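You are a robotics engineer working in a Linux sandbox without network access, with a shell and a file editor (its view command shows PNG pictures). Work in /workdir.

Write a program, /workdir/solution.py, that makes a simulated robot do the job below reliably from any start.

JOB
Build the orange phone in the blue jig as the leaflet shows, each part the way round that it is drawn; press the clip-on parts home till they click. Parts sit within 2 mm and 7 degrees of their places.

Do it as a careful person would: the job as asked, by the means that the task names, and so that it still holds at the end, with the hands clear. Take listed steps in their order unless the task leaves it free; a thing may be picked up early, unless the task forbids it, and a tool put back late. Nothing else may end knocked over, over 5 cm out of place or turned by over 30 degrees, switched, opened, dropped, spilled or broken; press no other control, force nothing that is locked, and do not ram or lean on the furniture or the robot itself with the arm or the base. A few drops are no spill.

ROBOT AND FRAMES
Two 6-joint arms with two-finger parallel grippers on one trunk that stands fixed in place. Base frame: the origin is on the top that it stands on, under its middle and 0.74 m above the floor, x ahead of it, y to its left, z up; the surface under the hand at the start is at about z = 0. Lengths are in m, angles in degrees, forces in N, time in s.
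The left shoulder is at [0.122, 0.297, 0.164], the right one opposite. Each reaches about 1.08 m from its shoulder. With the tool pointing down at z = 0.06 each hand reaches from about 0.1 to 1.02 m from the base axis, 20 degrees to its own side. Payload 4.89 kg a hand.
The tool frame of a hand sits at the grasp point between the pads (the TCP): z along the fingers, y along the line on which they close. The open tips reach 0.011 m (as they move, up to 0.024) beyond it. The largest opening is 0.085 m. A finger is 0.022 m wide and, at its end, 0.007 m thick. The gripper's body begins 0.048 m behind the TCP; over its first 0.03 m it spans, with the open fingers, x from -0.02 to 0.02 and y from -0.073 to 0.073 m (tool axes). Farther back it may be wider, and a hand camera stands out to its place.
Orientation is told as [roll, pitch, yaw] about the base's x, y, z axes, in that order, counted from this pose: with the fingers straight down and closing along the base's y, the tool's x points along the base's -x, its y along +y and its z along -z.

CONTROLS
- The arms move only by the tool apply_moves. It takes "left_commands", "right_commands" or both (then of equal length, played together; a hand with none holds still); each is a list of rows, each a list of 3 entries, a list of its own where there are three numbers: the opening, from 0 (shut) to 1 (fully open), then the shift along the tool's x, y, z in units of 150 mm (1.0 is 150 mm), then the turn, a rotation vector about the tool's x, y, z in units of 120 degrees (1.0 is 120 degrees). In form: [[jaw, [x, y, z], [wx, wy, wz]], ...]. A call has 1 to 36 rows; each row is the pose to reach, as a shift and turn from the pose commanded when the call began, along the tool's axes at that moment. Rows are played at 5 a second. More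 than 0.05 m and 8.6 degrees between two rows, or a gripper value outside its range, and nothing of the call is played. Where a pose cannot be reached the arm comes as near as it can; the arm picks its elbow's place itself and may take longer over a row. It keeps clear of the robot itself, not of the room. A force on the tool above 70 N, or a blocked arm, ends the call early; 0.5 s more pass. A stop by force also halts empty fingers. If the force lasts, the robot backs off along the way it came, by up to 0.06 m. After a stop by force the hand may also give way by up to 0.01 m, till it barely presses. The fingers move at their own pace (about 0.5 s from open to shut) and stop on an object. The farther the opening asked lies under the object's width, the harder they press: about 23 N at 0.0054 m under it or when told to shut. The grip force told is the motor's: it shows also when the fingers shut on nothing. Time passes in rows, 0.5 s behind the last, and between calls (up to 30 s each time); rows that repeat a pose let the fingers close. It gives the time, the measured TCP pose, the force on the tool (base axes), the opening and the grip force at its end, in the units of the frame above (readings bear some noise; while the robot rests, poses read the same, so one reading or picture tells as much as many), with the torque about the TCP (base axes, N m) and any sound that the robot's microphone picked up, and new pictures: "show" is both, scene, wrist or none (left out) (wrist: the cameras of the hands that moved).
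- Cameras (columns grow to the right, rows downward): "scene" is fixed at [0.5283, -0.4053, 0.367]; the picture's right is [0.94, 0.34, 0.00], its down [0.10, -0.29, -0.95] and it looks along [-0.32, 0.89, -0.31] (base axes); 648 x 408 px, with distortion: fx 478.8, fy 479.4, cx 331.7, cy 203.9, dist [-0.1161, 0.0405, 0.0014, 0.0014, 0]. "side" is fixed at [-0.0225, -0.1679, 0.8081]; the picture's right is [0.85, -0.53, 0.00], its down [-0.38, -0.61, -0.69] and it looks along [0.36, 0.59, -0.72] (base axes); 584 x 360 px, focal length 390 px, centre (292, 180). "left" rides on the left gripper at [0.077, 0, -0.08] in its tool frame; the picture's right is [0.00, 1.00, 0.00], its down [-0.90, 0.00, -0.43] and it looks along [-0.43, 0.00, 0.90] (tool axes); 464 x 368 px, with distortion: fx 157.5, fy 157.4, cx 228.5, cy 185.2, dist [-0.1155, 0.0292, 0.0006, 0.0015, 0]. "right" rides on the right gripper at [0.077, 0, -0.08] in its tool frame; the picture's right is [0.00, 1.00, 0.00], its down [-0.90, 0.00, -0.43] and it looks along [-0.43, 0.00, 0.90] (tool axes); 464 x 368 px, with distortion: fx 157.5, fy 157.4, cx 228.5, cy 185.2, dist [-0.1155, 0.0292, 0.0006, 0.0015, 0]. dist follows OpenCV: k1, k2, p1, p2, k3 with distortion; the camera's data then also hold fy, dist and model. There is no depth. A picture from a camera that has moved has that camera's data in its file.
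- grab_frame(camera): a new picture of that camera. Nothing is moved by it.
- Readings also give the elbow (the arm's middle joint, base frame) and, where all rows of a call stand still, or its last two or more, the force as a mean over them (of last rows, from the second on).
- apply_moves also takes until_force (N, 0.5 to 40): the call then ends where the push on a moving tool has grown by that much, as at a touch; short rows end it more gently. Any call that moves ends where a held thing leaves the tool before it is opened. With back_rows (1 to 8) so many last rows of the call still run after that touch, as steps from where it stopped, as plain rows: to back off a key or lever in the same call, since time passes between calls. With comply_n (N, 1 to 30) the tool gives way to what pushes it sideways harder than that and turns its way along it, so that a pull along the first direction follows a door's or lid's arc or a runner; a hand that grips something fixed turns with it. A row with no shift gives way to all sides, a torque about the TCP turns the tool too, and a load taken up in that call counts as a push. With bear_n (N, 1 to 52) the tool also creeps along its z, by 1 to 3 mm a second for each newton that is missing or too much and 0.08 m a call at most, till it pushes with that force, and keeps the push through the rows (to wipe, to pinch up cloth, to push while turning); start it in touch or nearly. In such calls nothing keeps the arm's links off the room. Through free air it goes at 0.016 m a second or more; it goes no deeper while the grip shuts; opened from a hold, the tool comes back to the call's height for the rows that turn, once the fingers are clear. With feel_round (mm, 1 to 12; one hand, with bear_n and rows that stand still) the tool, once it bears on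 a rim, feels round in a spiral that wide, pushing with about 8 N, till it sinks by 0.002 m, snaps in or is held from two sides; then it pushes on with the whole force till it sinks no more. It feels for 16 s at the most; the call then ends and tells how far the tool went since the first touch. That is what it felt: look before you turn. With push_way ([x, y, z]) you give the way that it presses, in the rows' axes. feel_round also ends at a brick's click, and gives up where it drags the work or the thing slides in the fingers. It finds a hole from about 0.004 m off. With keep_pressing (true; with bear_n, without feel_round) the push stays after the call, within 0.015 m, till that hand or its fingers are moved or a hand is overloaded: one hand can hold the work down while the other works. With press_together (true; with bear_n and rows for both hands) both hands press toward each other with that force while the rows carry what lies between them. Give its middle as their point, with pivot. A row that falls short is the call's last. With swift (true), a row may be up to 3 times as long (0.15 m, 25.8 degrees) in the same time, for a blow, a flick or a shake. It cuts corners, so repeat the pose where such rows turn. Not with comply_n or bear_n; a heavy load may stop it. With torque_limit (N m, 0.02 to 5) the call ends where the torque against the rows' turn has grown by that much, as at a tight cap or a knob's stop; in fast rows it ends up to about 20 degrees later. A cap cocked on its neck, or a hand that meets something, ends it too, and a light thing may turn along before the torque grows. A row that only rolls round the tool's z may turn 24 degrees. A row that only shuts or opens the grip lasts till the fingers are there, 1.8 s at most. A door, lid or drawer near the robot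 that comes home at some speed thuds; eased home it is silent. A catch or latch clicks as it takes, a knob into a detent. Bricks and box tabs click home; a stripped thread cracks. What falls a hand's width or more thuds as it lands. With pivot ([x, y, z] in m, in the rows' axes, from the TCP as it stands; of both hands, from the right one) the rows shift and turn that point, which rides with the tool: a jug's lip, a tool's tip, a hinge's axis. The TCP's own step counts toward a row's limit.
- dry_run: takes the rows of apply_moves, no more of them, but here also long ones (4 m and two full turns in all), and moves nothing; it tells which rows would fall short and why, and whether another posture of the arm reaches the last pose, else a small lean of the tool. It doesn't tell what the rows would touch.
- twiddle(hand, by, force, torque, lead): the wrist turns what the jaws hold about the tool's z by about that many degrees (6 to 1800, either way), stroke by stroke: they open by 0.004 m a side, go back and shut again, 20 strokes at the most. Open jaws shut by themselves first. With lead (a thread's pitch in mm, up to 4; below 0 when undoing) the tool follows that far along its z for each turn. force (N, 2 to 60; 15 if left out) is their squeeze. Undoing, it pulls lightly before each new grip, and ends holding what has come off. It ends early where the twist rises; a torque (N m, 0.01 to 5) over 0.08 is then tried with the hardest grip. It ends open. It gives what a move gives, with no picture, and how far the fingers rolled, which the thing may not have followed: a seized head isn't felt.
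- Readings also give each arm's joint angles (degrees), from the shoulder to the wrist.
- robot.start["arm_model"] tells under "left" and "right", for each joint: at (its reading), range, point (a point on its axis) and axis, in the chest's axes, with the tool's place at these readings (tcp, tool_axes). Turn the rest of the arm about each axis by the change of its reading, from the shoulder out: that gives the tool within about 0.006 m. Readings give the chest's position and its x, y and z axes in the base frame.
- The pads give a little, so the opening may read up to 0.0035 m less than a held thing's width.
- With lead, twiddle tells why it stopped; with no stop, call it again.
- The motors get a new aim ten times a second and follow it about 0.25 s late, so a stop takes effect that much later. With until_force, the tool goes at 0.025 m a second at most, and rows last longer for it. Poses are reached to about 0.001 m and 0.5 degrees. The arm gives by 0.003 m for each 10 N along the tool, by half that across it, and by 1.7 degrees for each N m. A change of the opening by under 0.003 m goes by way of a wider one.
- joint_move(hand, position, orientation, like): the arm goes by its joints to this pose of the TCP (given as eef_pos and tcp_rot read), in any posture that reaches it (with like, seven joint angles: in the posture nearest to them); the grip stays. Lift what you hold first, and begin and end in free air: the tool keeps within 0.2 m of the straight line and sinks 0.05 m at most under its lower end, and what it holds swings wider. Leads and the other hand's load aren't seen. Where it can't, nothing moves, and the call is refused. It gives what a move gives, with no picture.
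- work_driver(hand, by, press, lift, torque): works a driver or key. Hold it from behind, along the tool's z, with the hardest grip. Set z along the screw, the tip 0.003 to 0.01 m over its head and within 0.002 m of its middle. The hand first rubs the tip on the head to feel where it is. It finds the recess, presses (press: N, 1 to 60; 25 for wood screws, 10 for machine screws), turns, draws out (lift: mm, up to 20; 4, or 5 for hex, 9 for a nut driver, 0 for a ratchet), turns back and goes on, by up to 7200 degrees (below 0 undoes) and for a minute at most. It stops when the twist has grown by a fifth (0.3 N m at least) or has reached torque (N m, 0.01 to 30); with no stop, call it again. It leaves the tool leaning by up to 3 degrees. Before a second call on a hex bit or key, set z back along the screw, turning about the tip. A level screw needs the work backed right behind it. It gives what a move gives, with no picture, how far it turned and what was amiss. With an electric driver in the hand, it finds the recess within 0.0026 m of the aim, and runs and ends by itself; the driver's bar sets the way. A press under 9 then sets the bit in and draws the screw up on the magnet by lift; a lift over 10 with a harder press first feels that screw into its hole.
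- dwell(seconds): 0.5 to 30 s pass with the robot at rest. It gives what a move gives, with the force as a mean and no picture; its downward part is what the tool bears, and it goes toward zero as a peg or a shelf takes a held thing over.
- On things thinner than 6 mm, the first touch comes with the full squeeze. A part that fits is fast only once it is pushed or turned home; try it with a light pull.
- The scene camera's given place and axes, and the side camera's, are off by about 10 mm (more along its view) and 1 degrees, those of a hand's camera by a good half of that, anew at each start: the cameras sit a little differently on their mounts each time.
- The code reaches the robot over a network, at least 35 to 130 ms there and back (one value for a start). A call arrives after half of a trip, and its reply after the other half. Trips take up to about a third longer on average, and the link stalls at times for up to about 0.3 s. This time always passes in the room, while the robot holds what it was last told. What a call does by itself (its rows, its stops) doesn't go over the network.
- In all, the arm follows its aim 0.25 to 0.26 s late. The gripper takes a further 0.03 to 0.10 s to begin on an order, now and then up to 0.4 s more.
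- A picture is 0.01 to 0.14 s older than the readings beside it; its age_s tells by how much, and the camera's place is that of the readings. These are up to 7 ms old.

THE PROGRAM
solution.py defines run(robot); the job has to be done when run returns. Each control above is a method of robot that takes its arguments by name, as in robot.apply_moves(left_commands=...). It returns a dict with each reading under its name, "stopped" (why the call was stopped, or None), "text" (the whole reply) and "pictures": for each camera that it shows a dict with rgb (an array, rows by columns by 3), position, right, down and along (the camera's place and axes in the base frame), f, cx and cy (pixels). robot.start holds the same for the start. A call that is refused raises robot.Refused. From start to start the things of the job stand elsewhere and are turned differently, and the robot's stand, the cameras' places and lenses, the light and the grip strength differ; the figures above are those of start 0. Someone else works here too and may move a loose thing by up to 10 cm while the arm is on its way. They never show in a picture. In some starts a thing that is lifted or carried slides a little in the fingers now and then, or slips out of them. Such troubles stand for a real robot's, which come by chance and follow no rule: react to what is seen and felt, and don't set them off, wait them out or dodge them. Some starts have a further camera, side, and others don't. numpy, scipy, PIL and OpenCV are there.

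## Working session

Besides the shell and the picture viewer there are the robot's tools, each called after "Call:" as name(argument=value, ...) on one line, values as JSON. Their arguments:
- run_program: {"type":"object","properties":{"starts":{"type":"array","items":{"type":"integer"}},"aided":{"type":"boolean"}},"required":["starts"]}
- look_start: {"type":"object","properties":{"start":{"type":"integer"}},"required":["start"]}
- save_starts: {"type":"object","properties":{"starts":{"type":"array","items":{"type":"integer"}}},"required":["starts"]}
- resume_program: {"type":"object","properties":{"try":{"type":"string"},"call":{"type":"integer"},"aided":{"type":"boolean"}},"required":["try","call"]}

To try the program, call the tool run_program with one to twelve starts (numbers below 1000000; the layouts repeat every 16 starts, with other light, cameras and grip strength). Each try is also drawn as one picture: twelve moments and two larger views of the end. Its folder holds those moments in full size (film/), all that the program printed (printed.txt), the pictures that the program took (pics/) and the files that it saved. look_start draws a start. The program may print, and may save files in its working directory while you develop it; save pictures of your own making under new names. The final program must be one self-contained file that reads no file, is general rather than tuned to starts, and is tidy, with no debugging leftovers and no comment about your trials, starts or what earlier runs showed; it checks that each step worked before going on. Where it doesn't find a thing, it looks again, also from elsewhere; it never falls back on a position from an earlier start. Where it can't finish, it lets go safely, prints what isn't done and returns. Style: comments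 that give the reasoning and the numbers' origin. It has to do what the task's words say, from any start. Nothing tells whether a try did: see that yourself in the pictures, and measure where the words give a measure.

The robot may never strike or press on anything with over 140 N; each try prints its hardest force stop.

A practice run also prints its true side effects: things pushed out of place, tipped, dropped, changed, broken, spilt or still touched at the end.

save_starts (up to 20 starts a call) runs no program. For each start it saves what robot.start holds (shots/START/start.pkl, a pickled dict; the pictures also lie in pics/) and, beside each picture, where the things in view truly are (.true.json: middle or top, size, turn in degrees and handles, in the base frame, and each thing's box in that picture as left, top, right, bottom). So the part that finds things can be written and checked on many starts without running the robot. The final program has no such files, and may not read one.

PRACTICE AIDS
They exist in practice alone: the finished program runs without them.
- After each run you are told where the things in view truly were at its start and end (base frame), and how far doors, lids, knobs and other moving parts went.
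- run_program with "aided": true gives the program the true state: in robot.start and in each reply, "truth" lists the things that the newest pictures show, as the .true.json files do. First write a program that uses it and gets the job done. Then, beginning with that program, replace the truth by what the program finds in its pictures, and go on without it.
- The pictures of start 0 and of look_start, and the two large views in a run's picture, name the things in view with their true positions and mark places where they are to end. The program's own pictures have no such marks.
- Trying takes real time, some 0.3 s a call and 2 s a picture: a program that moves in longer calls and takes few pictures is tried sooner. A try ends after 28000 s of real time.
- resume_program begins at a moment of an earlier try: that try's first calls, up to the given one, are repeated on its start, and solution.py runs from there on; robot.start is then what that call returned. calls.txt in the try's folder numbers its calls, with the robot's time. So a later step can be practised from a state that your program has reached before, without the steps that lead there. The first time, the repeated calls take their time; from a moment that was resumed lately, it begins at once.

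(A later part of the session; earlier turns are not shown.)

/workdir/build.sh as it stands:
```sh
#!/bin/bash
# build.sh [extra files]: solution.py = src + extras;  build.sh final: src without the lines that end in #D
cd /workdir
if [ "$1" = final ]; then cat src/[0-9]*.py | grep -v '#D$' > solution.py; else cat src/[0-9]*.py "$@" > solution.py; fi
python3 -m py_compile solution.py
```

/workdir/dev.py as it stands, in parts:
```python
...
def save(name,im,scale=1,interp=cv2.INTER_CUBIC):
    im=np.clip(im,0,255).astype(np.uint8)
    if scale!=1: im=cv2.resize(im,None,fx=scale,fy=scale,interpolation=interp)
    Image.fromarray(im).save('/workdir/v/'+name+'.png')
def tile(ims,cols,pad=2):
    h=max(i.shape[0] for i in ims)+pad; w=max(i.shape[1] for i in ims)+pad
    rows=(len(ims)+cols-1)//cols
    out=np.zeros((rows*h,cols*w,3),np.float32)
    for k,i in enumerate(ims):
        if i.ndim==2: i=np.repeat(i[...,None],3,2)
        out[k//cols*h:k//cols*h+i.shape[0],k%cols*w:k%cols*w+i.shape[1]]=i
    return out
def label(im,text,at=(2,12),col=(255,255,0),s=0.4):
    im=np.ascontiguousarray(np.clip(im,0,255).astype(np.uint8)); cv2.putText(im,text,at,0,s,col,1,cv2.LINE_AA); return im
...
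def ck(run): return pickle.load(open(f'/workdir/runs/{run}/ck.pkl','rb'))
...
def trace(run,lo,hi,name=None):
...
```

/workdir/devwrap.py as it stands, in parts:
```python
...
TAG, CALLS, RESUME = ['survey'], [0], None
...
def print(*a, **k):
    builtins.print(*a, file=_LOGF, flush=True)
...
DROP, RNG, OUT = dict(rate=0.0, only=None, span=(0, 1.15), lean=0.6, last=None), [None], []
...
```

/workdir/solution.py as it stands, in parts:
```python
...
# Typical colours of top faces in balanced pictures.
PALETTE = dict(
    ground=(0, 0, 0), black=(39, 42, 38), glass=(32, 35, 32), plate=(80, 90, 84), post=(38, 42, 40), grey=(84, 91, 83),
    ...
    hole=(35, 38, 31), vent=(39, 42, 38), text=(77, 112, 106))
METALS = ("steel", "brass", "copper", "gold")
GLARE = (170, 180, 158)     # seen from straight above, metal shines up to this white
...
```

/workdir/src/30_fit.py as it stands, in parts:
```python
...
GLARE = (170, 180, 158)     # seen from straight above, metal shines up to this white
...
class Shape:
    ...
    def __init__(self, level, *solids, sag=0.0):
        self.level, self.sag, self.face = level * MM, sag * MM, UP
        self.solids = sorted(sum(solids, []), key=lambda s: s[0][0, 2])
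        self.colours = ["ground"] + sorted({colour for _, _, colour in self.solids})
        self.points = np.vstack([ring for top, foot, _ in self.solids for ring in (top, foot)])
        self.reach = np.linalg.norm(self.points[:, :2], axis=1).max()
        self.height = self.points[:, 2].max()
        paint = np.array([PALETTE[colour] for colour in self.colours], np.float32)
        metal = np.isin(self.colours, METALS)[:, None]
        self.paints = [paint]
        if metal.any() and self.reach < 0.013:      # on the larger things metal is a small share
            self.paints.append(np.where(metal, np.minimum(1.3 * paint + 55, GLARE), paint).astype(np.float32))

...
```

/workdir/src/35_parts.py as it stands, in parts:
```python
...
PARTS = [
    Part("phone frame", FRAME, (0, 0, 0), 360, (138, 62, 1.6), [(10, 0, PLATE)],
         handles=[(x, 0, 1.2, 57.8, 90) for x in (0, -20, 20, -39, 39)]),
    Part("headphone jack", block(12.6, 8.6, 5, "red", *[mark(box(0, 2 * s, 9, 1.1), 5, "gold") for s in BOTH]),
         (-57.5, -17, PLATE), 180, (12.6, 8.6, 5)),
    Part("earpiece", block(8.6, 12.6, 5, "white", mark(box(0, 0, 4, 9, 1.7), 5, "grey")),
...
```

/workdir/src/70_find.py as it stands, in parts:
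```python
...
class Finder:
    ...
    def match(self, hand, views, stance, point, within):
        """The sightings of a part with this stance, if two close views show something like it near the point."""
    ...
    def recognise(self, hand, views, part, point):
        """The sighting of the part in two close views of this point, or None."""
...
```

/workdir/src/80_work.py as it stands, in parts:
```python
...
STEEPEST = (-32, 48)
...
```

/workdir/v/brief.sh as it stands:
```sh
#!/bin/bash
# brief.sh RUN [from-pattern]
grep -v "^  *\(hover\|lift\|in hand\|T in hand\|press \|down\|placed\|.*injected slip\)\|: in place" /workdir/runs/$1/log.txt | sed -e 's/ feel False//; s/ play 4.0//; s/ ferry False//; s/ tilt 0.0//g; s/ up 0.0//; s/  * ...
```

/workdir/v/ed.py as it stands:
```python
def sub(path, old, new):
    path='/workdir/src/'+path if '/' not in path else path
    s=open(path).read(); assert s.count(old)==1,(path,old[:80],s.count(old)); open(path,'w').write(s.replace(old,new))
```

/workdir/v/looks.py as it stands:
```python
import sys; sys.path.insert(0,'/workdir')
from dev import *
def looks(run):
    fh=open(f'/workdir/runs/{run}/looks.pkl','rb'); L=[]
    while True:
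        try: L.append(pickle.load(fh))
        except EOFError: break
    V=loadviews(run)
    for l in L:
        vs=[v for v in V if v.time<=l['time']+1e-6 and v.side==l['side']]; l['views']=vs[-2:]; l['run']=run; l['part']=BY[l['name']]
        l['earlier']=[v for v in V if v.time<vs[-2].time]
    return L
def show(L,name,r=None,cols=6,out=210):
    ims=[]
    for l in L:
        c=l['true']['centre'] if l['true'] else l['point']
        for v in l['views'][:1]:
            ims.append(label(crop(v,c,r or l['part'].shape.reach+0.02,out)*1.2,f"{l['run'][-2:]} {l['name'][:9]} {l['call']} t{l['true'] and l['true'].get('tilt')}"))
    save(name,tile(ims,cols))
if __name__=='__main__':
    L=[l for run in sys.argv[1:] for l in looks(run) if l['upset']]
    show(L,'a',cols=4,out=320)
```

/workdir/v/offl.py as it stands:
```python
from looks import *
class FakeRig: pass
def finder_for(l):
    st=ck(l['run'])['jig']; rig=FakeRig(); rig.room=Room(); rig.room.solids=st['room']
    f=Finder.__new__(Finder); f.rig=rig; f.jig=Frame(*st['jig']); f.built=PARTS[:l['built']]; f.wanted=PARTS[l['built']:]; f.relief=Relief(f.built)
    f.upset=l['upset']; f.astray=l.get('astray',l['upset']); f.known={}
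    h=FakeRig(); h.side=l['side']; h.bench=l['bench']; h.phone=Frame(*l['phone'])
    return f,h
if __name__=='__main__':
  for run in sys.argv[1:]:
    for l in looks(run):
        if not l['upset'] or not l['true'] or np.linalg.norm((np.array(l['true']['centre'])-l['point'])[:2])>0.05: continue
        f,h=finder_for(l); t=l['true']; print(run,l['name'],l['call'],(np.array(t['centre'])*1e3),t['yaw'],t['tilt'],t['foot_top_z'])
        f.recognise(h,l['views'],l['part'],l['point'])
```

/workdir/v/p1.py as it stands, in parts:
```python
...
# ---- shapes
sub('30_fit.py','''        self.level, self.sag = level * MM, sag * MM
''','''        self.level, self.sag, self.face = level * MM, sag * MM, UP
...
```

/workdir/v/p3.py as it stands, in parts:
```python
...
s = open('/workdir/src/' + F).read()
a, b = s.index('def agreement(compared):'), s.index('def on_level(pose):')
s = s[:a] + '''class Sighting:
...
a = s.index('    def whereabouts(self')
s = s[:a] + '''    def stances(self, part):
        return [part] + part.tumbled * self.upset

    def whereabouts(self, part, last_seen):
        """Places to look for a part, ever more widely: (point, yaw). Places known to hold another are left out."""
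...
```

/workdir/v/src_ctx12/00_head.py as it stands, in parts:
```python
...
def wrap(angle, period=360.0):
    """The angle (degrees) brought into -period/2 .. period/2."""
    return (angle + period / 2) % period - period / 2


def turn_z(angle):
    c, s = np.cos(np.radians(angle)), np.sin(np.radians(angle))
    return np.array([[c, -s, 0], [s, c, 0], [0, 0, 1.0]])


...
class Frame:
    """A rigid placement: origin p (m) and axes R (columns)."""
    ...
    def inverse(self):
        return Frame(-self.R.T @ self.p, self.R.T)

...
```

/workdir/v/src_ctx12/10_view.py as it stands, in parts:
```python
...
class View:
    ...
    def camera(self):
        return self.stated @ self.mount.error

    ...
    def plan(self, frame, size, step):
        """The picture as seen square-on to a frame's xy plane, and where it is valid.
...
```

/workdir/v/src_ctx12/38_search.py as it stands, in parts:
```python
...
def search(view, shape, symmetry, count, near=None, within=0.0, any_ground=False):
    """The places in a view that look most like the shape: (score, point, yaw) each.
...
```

```bash
cd /workdir/v; cat confuse.py; ls -la pairs.pkl; ls *.py | tr '\n' ' '
```

```text
import sys; sys.path.insert(0,'/workdir')
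from dev import *
L=pickle.load(open('/workdir/v/layouts.pkl','rb'))
def pairs(run):
    """(true name, [above, slanted]) for inspections that were aimed at a part still in its first place"""
    s=int(run.split('start')[1])%16; V=[v for v in loadviews(run) if 'inspect' in v.by]; out=[]
    order=[p.name for p in PARTS]
    for a,b in zip(V,V[1:]):
        if a.tag!=b.tag or b.time-a.time>6: continue
        for n,(c,yaw) in L[s].items():
            if order.index(n)>=order.index(a.tag) and unit(a.camera.p-c)[2]>0.96 and 0.8<unit(b.camera.p-c)[2]<0.93 and sum(o[0]==n for o in out)<2: out.append((n,[a,b],c))
    return out
def one(arg):
    run,names=arg; cv2.setNumThreads(1); lines=[]
    for n,views,c in pairs(run):
        if n not in names: continue
        line=f'{run[:11]} {n[:12]:12s}'
        for m in names:
            p=BY[m]; h=[search(v,p.shape,p.symmetry,c,1) for v in views]
            sc=[x[0][0] if x else 0 for x in h]; k=int(np.argmax(sc)) if sc[0]<0.25 else 0
            ag=measure(views[::1-2*k],p,*h[k][0][1:],LEVELS)[0] if max(sc)>0.2 else 0
            line+=f' |{"*" if m==n else " "}{sc[0]:.2f} {sc[1]:.2f} {ag:.2f}'
        lines.append(line)
    return lines
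if __name__=='__main__':
    from multiprocessing import Pool
    names=['loudspeaker','main camera','camera cover','selfie camera']
    for r in Pool(2).map(one,[(r,names) for r in sys.argv[1:]]): print('\n'.join(r))
-rw-r--r-- 1 agent agent 557631883 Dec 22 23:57 pairs.pkl
confuse.py ed.py jumps.py leadtest.py levels.py looks.py meas.py mktruth.py offl.py p1.py p2.py p3.py p4.py p5.py p6.py p7.py pairs.py pal.py q1.py q10.py q11.py q2.py q3.py q4.py q5.py q6.py q7.py q8.py q9.py reach.py slides.py slips.py stats.py t1.py t10.py t11.py t12.py t13.py t14.py t15.py t16.py t2.py t3.py t4.py t5.py t6.py t7.py t8.py t9.py troubles.py 
```

```bash
cd /workdir/v; python3 - <<'E'
from ed import sub
sub('30_fit.py','''            self.paints.append(np.where(metal, np.minimum(1.3 * paint + 55, GLARE), paint).astype(np.float32))''','''            self.paints += [np.where(metal, np.minimum(paint + shine * (paint + 165), np.float32(GLARE)), paint) for shine in (0.17, 0.33, 0.6)]''')
E
cat > t17.py <<'E'
from offl import *
import io,contextlib,collections
METAL=['copper shield','square shield','vibration motor','wide camera']
def one(run):
    cv2.setNumThreads(1); out=[]
    for l in looks(run):
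        t=l['true']
        if not t or np.linalg.norm((np.array(t['centre'])-l['point'])[:2])>0.02 or t['tilt']>8 or l['part'].long: continue
        for m in METAL:
            r=[]
            for old in (1,0):
                f,h=finder_for(l); f.upset=False; f.wanted=[p for p in PARTS if p in f.wanted or p.name==m]
                if l['name'] in METAL or not old:
                    sh=BY[m].shape; keep=sh.paints
                    if old: sh.paints=[keep[0],keep[2]]
                    with contextlib.redirect_stdout(io.StringIO()): s=f.recognise(h,l['views'],BY[m],l['point'])
                    sh.paints=keep; r.append(s and (round(float(s.agreed),2),round(float(s.merit),2)))
            if (m==l['name'])!=bool(r[-1]) or (m==l['name'])!=bool(r[0]): out.append((run,l['call'],l['name'],'as',m,r))
    return out
if __name__=='__main__':
    from multiprocessing import Pool
    for r in Pool(2).imap(one,sys.argv[1:]):
        for x in r: print(*x)
E
time python3 t17.py 039_start81 039_start78 039_start70 042_start{82,83,84,86,88,91,92}
```

```text
039_start81 811 copper shield as copper shield [None, None]
039_start78 716 card reader as copper shield [(0.37, 0.51)]
real	1m13.224s
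user	2m17.426s
sys	0m2.597s
```

```bash
cd /workdir/v; python3 - <<'E'
from ed import sub
sub('30_fit.py','''            self.paints += [np.where(metal, np.minimum(paint + shine * (paint + 165), np.float32(GLARE)), paint) for shine in (0.17, 0.33, 0.6)]''','''            self.paints.append(np.where(metal, np.minimum(1.3 * paint + 55, GLARE), paint).astype(np.float32))''')
E
cd ..; python3 - <<'E'
from dev import *
c=ck('042_start87'); print({k:v['calls'] for k,v in c.items()}); c=ck('042_start93'); print({k:v['calls'] for k,v in c.items()})
E
grep -n "" runs/042_start87/calls.txt | sed -n '604,612p'; cat > x_res.py <<'E'
import os
_s = os.getcwd().split('start')[-1].split('_')[0]
RESUME, DROP['last'] = {'87': (('042_start87', 'card reader', (0.310, 0.252)), 'copper shield'),
                        '93': (('042_start93', 'wide camera'), 'square shield')}[_s]
E
./build.sh devwrap.py x_res.py; python3 -c "import solution"; rm -f log.txt; python3 -c "
from dev import *
trace('042_start87',603,612)"
```

```text
{'jig': 82, 'phone frame': 123, 'headphone jack': 167, 'earpiece': 219, 'selfie camera': 258, 'vibration motor': 295, 'loudspeaker': 328, 'main board': 370, 'port board': 407, 'wide camera': 454, 'main camera': 487, 'square shield': 532, 'card reader': 575, 'copper shield': 930}
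{'jig': 75, 'phone frame': 115, 'headphone jack': 148, 'earpiece': 191, 'selfie camera': 232, 'vibration motor': 268, 'loudspeaker': 306, 'main board': 374, 'port board': 405, 'wide camera': 460, 'main camera': 631}
604:604 1048.9 s apply_moves
605:605 1050.0 s apply_moves
606:606 1051.0 s apply_moves
607:607 1052.0 s apply_moves
608:608 1053.3 s apply_moves
609:609 1056.7 s apply_moves
610:610 1060.1 s apply_moves
611:611 1061.0 s apply_moves
612:612 1065.1 s apply_moves
603 l 22 {} t1047.5 [311.4 219.2  62.6] w10.1 f20.6 [-0.3 -0.5  0.4] rel [ 9.5  0.  23.6] yaw -90 tilt 0 
604 l 22 {} t1048.9 [310.3 229.7  62.4] w4.4 f0.0 [-0.4  0.4  0.1] rel [ 8.9 18.4 52.4] yaw 91 tilt 180 stopped in row 4
605 l 2 {} t1050.0 [310.3 229.6  62.4] w4.4 f0.0 [-0.4  0.2  0.3] rel [ 9.  18.5 52.4] yaw 91 tilt 180 
606 l 2 {} t1051.0 [310.3 229.6  62.4] w4.4 f0.1 [0.5 0.4 0.4] rel [ 9.  18.5 52.4] yaw 91 tilt 180 
607 l 1 {} t1052.0 [310.3 229.6  62.4] w12.4 f0.1 [-0.2 -0.5 -1.2] rel [ 9.  18.5 52.4] yaw 91 tilt 180 
608 l 3 {} t1053.3 [310.8 230.4  92.7] w12.6 f0.2 [-1.  -0.8 -0.2] rel [ 9.3 17.6 82.6] yaw 91 tilt 180 
609 l 13 {} t1056.7 [-74.2 200.1 300.4] w12.4 f0.1 [0.4 0.3 0.2] rel [116.2 367.2 292.1] yaw 169 tilt 180 
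610 r 14 {} t1060.1 [256.5 341.5 122. ] w0.0 f26.8 [ 0.  -0.2  0. ] rel [ 53.1  90.8 112.3] yaw -111 tilt 180 
611 r 1 {'show': 'wrist'} t1061.0 [256.2 341.5 122.4] w0.0 f26.7 [-0.1  0.1 -1.3] rel [ 53.4  91.2 112.4] yaw -111 tilt 180 
612 r 14 {} t1065.1 [384.4 -81.8 299.1] w0.0 f26.7 [-0.7  1.   0.6] rel [-323.9  -99.1  290.9] yaw -51 tilt 180 
Traceback (most recent call last):
  File "<string>", line 1, in <module>
    import solution
  File "/workdir/solution.py", line 2370, in <module>
    RESUME, DROP['last'] = {'87': (('042_start87', 'card reader', (0.310, 0.252)), 'copper shield'),
                           ~~~~~~~~~~~~~~~~~~~~~~~~~~~~~~~~~~~~~~~~~~~~~~~~~~~~~~~~~~~~~~~~~~~~~~~~~
                            '93': (('042_start93', 'wide camera'), 'square shield')}[_s]
                            ~~~~~~~~~~~~~~~~~~~~~~~~~~~~~~~~~~~~~~~~~~~~~~~~~~~~~~~~^^^^
KeyError: '/workdir'
```

Call:
resume_program(try="042_start87", call=608, aided=true)

```text
start 87: the program ran to its end; ended at 1218 s after 92 calls; force stops 0; side effects: none; picture: runs/043_start87/film.png
truly, at the start (base frame, m): phone frame middle [0.179, 0.671, 0.017], turned -73.0 degrees; earpiece middle [0.221, 0.038, 0.016], turned -76.0 degrees; selfie camera middle [0.341, 0.07, 0.016], turned -76.0 degrees; headphone jack middle [0.161, 0.022, 0.016], turned -76.0 degrees; loudspeaker middle [0.145, 0.082, 0.016], turned -71.0 degrees; vibration motor middle [0.265, 0.114, 0.015], turned -74.0 degrees; green main board middle [0.215, 0.549, 0.015], turned -72.0 degrees; blue port board middle [0.319, 0.533, 0.015], turned -78.0 degrees; teal battery middle [0.26, 0.734, 0.016], turned -70.0 degrees; fingerprint reader middle [0.281, 0.054, 0.015], turned -77.0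 degrees; main camera middle [0.129, 0.142, 0.016], turned -76.0 degrees; wide camera middle [0.309, 0.19, 0.016], turned -74.0 degrees; square shield middle [0.189, 0.158, 0.015], turned -78.0 degrees; copper shield middle [0.325, 0.13, 0.015], turned -79.0 degrees; card reader middle [0.144, 0.292, 0.002], turned -38.0 degrees; orange link strip middle [0.403, 0.583, 0.013], turned -71.0 degrees
truly, at the end (base frame, m): phone frame middle [0.33, 0.335, 0.02], turned -90.0 degrees; earpiece middle [0.33, 0.394, 0.022], turned -90.0 degrees; selfie camera middle [0.347, 0.394, 0.022], turned -90.0 degrees; headphone jack middle [0.314, 0.393, 0.022], turned -90.0 degrees; loudspeaker middle [0.347, 0.281, 0.022], turned -90.0 degrees; vibration motor middle [0.311, 0.281, 0.022], turned -77.0 degrees; green main board middle [0.33, 0.365, 0.023], turned -90.0 degrees; blue port board middle [0.327, 0.282, 0.023], turned -89.0 degrees; teal battery middle [0.26, 0.734, 0.016], turned -70.0 degrees; fingerprint reader middle [0.281, 0.054, 0.015], turned -77.0 degrees; main camera middle [0.347, 0.375, 0.025], turned -90.0 degrees; wide camera middle [0.33, 0.375, 0.025], turned -90.0 degrees; square shield middle [0.337, 0.357, 0.024], turned -90.0 degrees; copper shield middle [0.314, 0.372, 0.024], turned -90.0 degrees; card reader middle [0.321, 0.356, 0.024], turned -90.0 degrees; orange link strip middle [0.403, 0.583, 0.013], turned -71.0 degrees
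Traceback (most recent call last):
  File "solution.py", line 2361, in run
    while finder.wanted and (hand := Fitter(finder).fit_in()): finder.tick_off(hand)
                                     ~~~~~~~~~~~~~~~~~~~~~^^
  File "solution.py", line 2348, in _fit_in2
    if self.part.name == DROP['last']: raise Trouble('enough')
                                       ^^^^^^^^^^^^^^^^^^^^^^^
<run_path>.Trouble: enough
```

Call:
resume_program(try="042_start93", call=460, aided=true)

```text
start 93: the program ran to its end; ended at 882 s after 103 calls; force stops 0; side effects: none; picture: runs/044_start93/film.png
truly, at the start (base frame, m): phone frame middle [0.225, 0.588, 0.017], turned -99.0 degrees; earpiece middle [0.193, -0.113, 0.016], turned -80.0 degrees; selfie camera middle [0.314, -0.09, 0.016], turned -80.0 degrees; headphone jack middle [0.132, -0.125, 0.016], turned -80.0 degrees; loudspeaker middle [0.12, -0.064, 0.016], turned -75.0 degrees; vibration motor middle [0.242, -0.041, 0.015], turned -78.0 degrees; green main board middle [0.204, 0.462, 0.015], turned -98.0 degrees; blue port board middle [0.291, 0.402, 0.015], turned -103.0 degrees; teal battery middle [0.325, 0.61, 0.016], turned -96.0 degrees; fingerprint reader middle [0.254, -0.102, 0.015], turned -82.0 degrees; main camera middle [0.108, -0.003, 0.016], turned -81.0 degrees; wide camera middle [0.291, 0.032, 0.016], turned -78.0 degrees; square shield middle [0.169, 0.008, 0.015], turned -82.0 degrees; copper shield middle [0.303, -0.029, 0.015], turned -83.0 degrees; card reader middle [0.483, 0.129, 0.002], turned 164.0 degrees; orange link strip middle [0.388, 0.411, 0.013], turned -97.0 degrees
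truly, at the end (base frame, m): phone frame middle [0.33, 0.185, 0.02], turned -90.0 degrees; earpiece middle [0.33, 0.244, 0.022], turned -90.0 degrees; selfie camera middle [0.347, 0.243, 0.022], turned -90.0 degrees; headphone jack middle [0.314, 0.243, 0.022], turned -90.0 degrees; loudspeaker middle [0.347, 0.131, 0.022], turned -90.0 degrees; vibration motor middle [0.311, 0.131, 0.022], turned -79.0 degrees; green main board middle [0.33, 0.214, 0.023], turned -90.0 degrees; blue port board middle [0.327, 0.131, 0.023], turned -90.0 degrees; teal battery middle [0.325, 0.61, 0.016], turned -96.0 degrees; fingerprint reader middle [0.253, -0.102, 0.015], turned -82.0 degrees; main camera middle [0.347, 0.225, 0.025], turned 90.0 degrees; wide camera middle [0.33, 0.225, 0.025], turned -180.0 degrees; square shield middle [0.337, 0.206, 0.024], turned 0.0 degrees; copper shield middle [0.303, -0.029, 0.015], turned -83.0 degrees; card reader middle [0.483, 0.129, 0.002], turned 164.0 degrees; orange link strip middle [0.388, 0.411, 0.013], turned -97.0 degrees
Traceback (most recent call last):
  File "solution.py", line 2361, in run
    while finder.wanted and (hand := Fitter(finder).fit_in()): finder.tick_off(hand)
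                                     ~~~~~~~~~~~~~~~~~~~~~^^
  File "solution.py", line 2348, in _fit_in2
    if self.part.name == DROP['last']: raise Trouble('enough')
                                       ^^^^^^^^^^^^^^^^^^^^^^^
<run_path>.Trouble: enough
```

```bash
cd /workdir; v/brief.sh 043_start87; grep "press" runs/043_start87/log.txt; v/brief.sh 044_start93
```

```text
 T lies [309. 250. 10.] yaw -111 tilt 180 z [0.008, 0.012]  jig [ 85. -21.] call 579
 left seen [0: [309.5 250.4 7.2] 71 0.63 0.75] [1: [309.5 250.4 7.2] 71 0.62 0.75]
 grip s1 c90 l48>-32 tips 0.6 short 0 cost -6.7 ferry True left: w 0.4
 T lies [424. 373. 5.] yaw 89 tilt 90 z [0, 0.01]  jig [-38. 94.] call 603
 left seen [2: [425.8 373.2 -0.6] -2 0.63 0.75] [3: [425.3 373.3 -0.6] -91 0.70 0.79]
 grip s3 c270 l0>48 tips 0.8 short 0 cost -7.8 ferry True left: w 0.6
 T lies [431. 266. 2.] yaw -133 tilt 0 z [0, 0.004]  jig [ 69. 101.] call 633
 left seen [0: [431.7 265.8 -0.6] 47 0.84 0.84] [1: [431.7 265.8 -0.6] 47 0.83 0.84]
 grip s0 c0 l0>0 tips 0.6 short 2.3 cost -1.9 left: w 0.2
 T placed [ 0. 1. -2.2] yaw 0 tilt 0
== copper shield: call 667 t 1218 cpu 12
Traceback (most recent call last):
 File "solution.py", line 2361, in run
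 while finder.wanted and (hand := Fitter(finder).fit_in()): finder.tick_off(hand)
 ~~~~~~~~~~~~~~~~~~~~~^^
 File "solution.py", line 2348, in _fit_in2
 if self.part.name == DROP['last']: raise Trouble('enough')
 ^^^^^^^^^^^^^^^^^^^^^^^
<run_path>.Trouble: enough

  press 4N: -0.10 [1]
  press 9N: -0.30 [1]
 T lies [108. -3. 16.] yaw -81 tilt 0 z [0.013, 0.019]  jig [ 188. -222.] call 464
 left seen
 T lies [108. -3. 16.] yaw -81 tilt 0 z [0.013, 0.019]  jig [ 188. -222.] call 468
 left seen [0: [108.5 -4.6 12.1] 9 0.79 0.79]
 grip s0 c0 l-42>-42 tips 0.6 short 2.5 cost 5.8 ferry True left: w 0.5
 T lies [431. 185. 3.] yaw 45 tilt 0 z [0, 0.006]  jig [ -0. 101.] call 501
 left seen [0: [431.1 184.3 -0.7] 45 0.86 0.86]
 grip s0 c180 l0>0 tips 0.6 short 2.2 cost -2.7 left: w 0.4
 T placed [1. 0.5 0.8] yaw 179 tilt 0
== main camera: call 531 t 819 cpu 5
 T lies [169. 8. 15.] yaw -82 tilt 0 z [0.013, 0.017]  jig [ 177. -161.] call 537
 right seen [0: [169.4 8.6 12.4] 8 0.69 0.66]
 grip s0 c90 l-12>-12 tips 0.6 short 1.4 cost -1.4 right: w 0.2
 T placed [ 0.5 0.5 -0.2] yaw 90 tilt 0
== square shield: call 563 t 882 cpu 7
Traceback (most recent call last):
 File "solution.py", line 2361, in run
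 while finder.wanted and (hand := Fitter(finder).fit_in()): finder.tick_off(hand)
 ~~~~~~~~~~~~~~~~~~~~~^^
 File "solution.py", line 2348, in _fit_in2
 if self.part.name == DROP['last']: raise Trouble('enough')
 ^^^^^^^^^^^^^^^^^^^^^^^
<run_path>.Trouble: enough
```

```bash
cd /workdir
./build.sh final; cat > v/unused.py <<'E'
import ast,re,collections,sys
src=open('/workdir/solution.py').read(); tree=ast.parse(src)
names=collections.Counter(re.findall(r'[A-Za-z_]\w*',re.sub(r'#.*','',src)))
defs=set()
for n in ast.walk(tree):
    if isinstance(n,(ast.FunctionDef,ast.ClassDef)): defs.add(n.name)
    elif isinstance(n,ast.Name) and isinstance(n.ctx,ast.Store): defs.add(n.id)
    elif isinstance(n,ast.Attribute) and isinstance(n.ctx,ast.Store): defs.add(n.attr)
    elif isinstance(n,ast.alias): defs.add(n.name)
print('once:',[d for d in defs if names[d]==1])
loads={n.attr for n in ast.walk(tree) if isinstance(n,ast.Attribute) and isinstance(n.ctx,ast.Load)}
print('attrs never read:',{n.attr for n in ast.walk(tree) if isinstance(n,ast.Attribute) and isinstance(n.ctx,ast.Store)}-loads)
for f in ast.walk(tree):
    if isinstance(f,ast.FunctionDef):
        st={n.id for n in ast.walk(f) if isinstance(n,ast.Name) and isinstance(n.ctx,ast.Store)}|{a.arg for a in f.args.args}
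        ld={n.id for n in ast.walk(f) if isinstance(n,ast.Name) and isinstance(n.ctx,ast.Load)}
        if st-ld-{'_','self'}: print(f.name,st-ld-{'_','self'})
print('long:',[(i+1,len(l)) for i,l in enumerate(src.splitlines()) if len(l)>130]); print(len(src.splitlines()))
pal=re.findall(r'(\w+)=\(',src[src.index('PALETTE = '):src.index('METALS =')]); print([p for p in pal if f'"{p}"' not in src])
E
python3 v/unused.py; sed -n '/def reach_down/,/def drag/p' src/80_work.py
```

```text
once: ['__matmul__', 'numpy', '__call__']
attrs never read: set()
long: [(606, 134), (628, 134), (1215, 131), (1255, 137), (1282, 132), (1284, 136), (1468, 131), (1635, 131), (2154, 131)]
2228
[]
    def reach_down(self, plan):
        """Lets the open fingers down beside the part; returns how much higher than expected it lies."""
        hand, out = plan.hand, plan.pose.R[:, 2]
        if plan.grip.by_feel:
            # A handle is 1.8 to 3 mm high, so the tips are pressed on the ground round it.
            hand.settle(hand.lower(plan.tool.shifted(0.003 * out), out, TRAY_TOP), (0.8, 0.5, 1.0))
            for _ in range(2):
                if hand.force[2] < 0.8:
                    hand.bear(2, 10)
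            hand.bear(8, 6)
            return hand.tool.p - plan.tool.p
        # What has fallen may lie on a tray although it seemed to lie on the bench.
        tool = hand.lower(plan.tool, out, TRAY_TOP + MM if self.finder.astray else 1.2 * MM)
        hand.settle(tool, (0.8, 0.6, 0.25))
        return tool.p - plan.tool.p

    def pick(self, plan):
        hand, grip, out = plan.hand, plan.grip, plan.pose.R[:, 2]
        hand.jaw = min(hand.jaw, grip.width + 2 * plan.play)     # the fingers open only where they have room
        hand.travel(plan.tool.shifted(0.018 * out), [plan.tool])
        hand.jaw = grip.width + 2 * plan.play
        self.sight(plan)
        self.touched, self.misses = True, self.misses + 1
        higher = self.reach_down(plan)
        # Closing centres the part between the pads and turns it square to them.
        held, wanted = hand.tool.inverse() @ plan.pose.shifted(higher @ out * out), grip.tool.inverse()
        held, down = Frame([held.p[0], wanted.p[1], held.p[2]], wanted.R), hand.aim
        # Shut in one go, the tips may ride over a low edge. The gripper makes no step under 3 mm.
        steps = [1.6 * MM] * (grip.by_feel and plan.play == PLAY) + [-1.5 * MM, -SQUEEZE]
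        hand.set_jaw(*(grip.width + step for step in steps))
        print(f"  grip s{self.finder.stances(self.part).index(plan.stance)} c{grip.closing} l{grip.lean}>{plan.lean} feel {grip.by_feel} play {plan.play / MM} tips {grip.tips[:, 2].min() / MM:.1f} up {higher[2] / MM:.1f} short {grip.short / MM:.1f} cost {plan.cost:.1f} ferry {plan.ferry} {hand.side}: w {(hand.opening - grip.width) / MM:.1f} f {hand.reading('gripper_force')} {hand.force}")  #D
        # What has fallen may lie askew, and any hold will do to bring it onto the bare bench. On the jig,
        # though, something narrower may be another part.
        narrowest = grip.width if self.finder.on_jig(plan.pose.p) else hand.jaw + 2 * MM
        makeshift = self.finder.astray and not holds(hand, grip) and narrowest < hand.opening < 2 * plan.stance.shape.reach
        if makeshift:
            plan.grip = grip = copy(grip)
            grip.width = hand.opening
        confirm(hand, grip)
        start = hand.tool if grip.by_feel else down
        stopped = hand.rows([start.shifted(height * MM * out) for height in (1.5, 4, 4, 4, 4)])
        print(f"  lift {hand.force}")  #D
        # No part weighs 1 N; a tray or the phone that came along would pull with 2 N or more.
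        if hand.force[2] < -1.8:
            hand.rows([start])
            raise Trouble("it does not come up by itself")
        self.held, corners = held, np.abs(plan.stance.shape.points).max(0)
        hand.load = [[*held(corners * [i, j, 0]), 0.005] for i, j in CORNERS]
        if stopped or hand.rise(0.019, out):
            raise Trouble("it is lost on the way up")
        self.check_hold(plan)
        self.misses = 0
        if makeshift and not plan.ferry:
            raise Trouble("it is not held as planned")

    def drag(self, plan):
```

```bash
cd /workdir; python3 - <<'E'
import glob,re,collections
C=collections.defaultdict(list)
for f in sorted(glob.glob('runs/04[2]*/log.txt')):
    last=None
    for l in open(f):
        m=re.search(r"T placed .* yaw (\S+)",l)
        if m: last=int(m.group(1))
        m=re.match(r"(.*): in place",l)
        if m: C[m.group(1)].append(last); last=None
for k in C: print(k,C[k])
E
```

```text
phone frame [0, 0, 0, 0, 0, 0, 0, 0, 0, 0, 0, 0]
headphone jack [0, 0, 0, 0, 0, 0, 0, 0, 0, 0, 0, 0]
earpiece [0, 1, 0, 0, -1, 0, 0, 0, 0, 0, 2, 0]
selfie camera [0, 0, 0, 0, 0, 0, 0, 0, 0, 1, 0, 0]
vibration motor [-5, 24, -2, -2, -10, 14, -12, 1, -12, 5, 6, 11]
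loudspeaker [0, 0, 0, 0, 0, 0, 0, 0, 0, 0, 0, 0]
main board [0, 0, 0, 0, 0, 0, 1, 0, 0, 0, 0, 0]
port board [0, 0, 0, -1, 0, 0, 0, 0, 0, 0, 0, 0]
wide camera [0, 0, 0, 0, 0, 0, -1, 0, 0, 0, 0, -90]
main camera [0, 0, 0, 0, 1, 0, 0, 0, 0, 0, 0]
square shield [1, 0, 1, 0, 0, 0, 0, 0, 0, 0, 0]
card reader [0, -179, 179, -178, -180, 0, -1, -180, 0, 0, -180]
copper shield [-1, 0, 0, 0, -1, 0, 0, 0, 1, 0]
battery [0, 0, 0, 0, 0, 0, 0, 0, 0, 0]
link strip [0, 1, 1, 0, 1, 5, 0, 1, 1, 1]
large bracket [None, None, None, None, None, None, None, None, None, None]
small bracket [None, None, None, None, None, None, None, None, None, None]
fingerprint reader [-8, 19, -6, -7, -13, -15, -2, -15, 2, 1]
back cover [None, None, None, None, None, None, None, None, None, None]
camera cover [None, None, None, None, None, None, None, None, None, None]
```

```bash
cd /workdir/v; cat > t18.py <<'E'
from offl import *
names=['headphone jack','earpiece','selfie camera','loudspeaker','wide camera','main camera','square shield','card reader','copper shield','link strip','small bracket','camera cover']
acc={n:[] for n in names}; sides={n:[] for n in names}
for s in range(82,93):
    for l in looks(f'042_start{s}'):
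        if l['name'] not in names or l['upset'] and l['astray']: continue
        f,h=finder_for(l); part=l['part']; found=f.match(h,l['views'],part,l['point'],0.025)
        if not found: continue
        p=found[0].pose; t=l['true']
        want=t['yaw'] if t else -90
        p=min([p@Frame(R=turn_z(a)) for a in range(0,360,part.symmetry)],key=lambda q:abs(wrap(q.yaw-want)))
        st=(part.shape.reach+0.003)/100
        acc[l['name']].append(l['views'][0].plan(p@Frame([0,0,part.shape.level]),(200,200),st)[0])
        v=l['views'][1]; e=p.inverse()(v.camera.p); sides[l['name']].append((int(round(np.degrees(np.arctan2(e[1],e[0]))/90))%4,v.plan(p@Frame([0,0,part.shape.level]),(200,200),st)[0]))
ims=[]
for n in names:
    ims.append(label(np.mean(acc[n],0)*1.3,n))
    for k in range(4):
        a=[i for j,i in sides[n] if j==k]; ims.append(label(np.mean(a,0)*1.3,f'from {k*90} n{len(a)}') if a else np.zeros((200,200,3)))
save('a',tile(ims,10),0.9)
E
python3 t18.py
```

```text
(no output)
```

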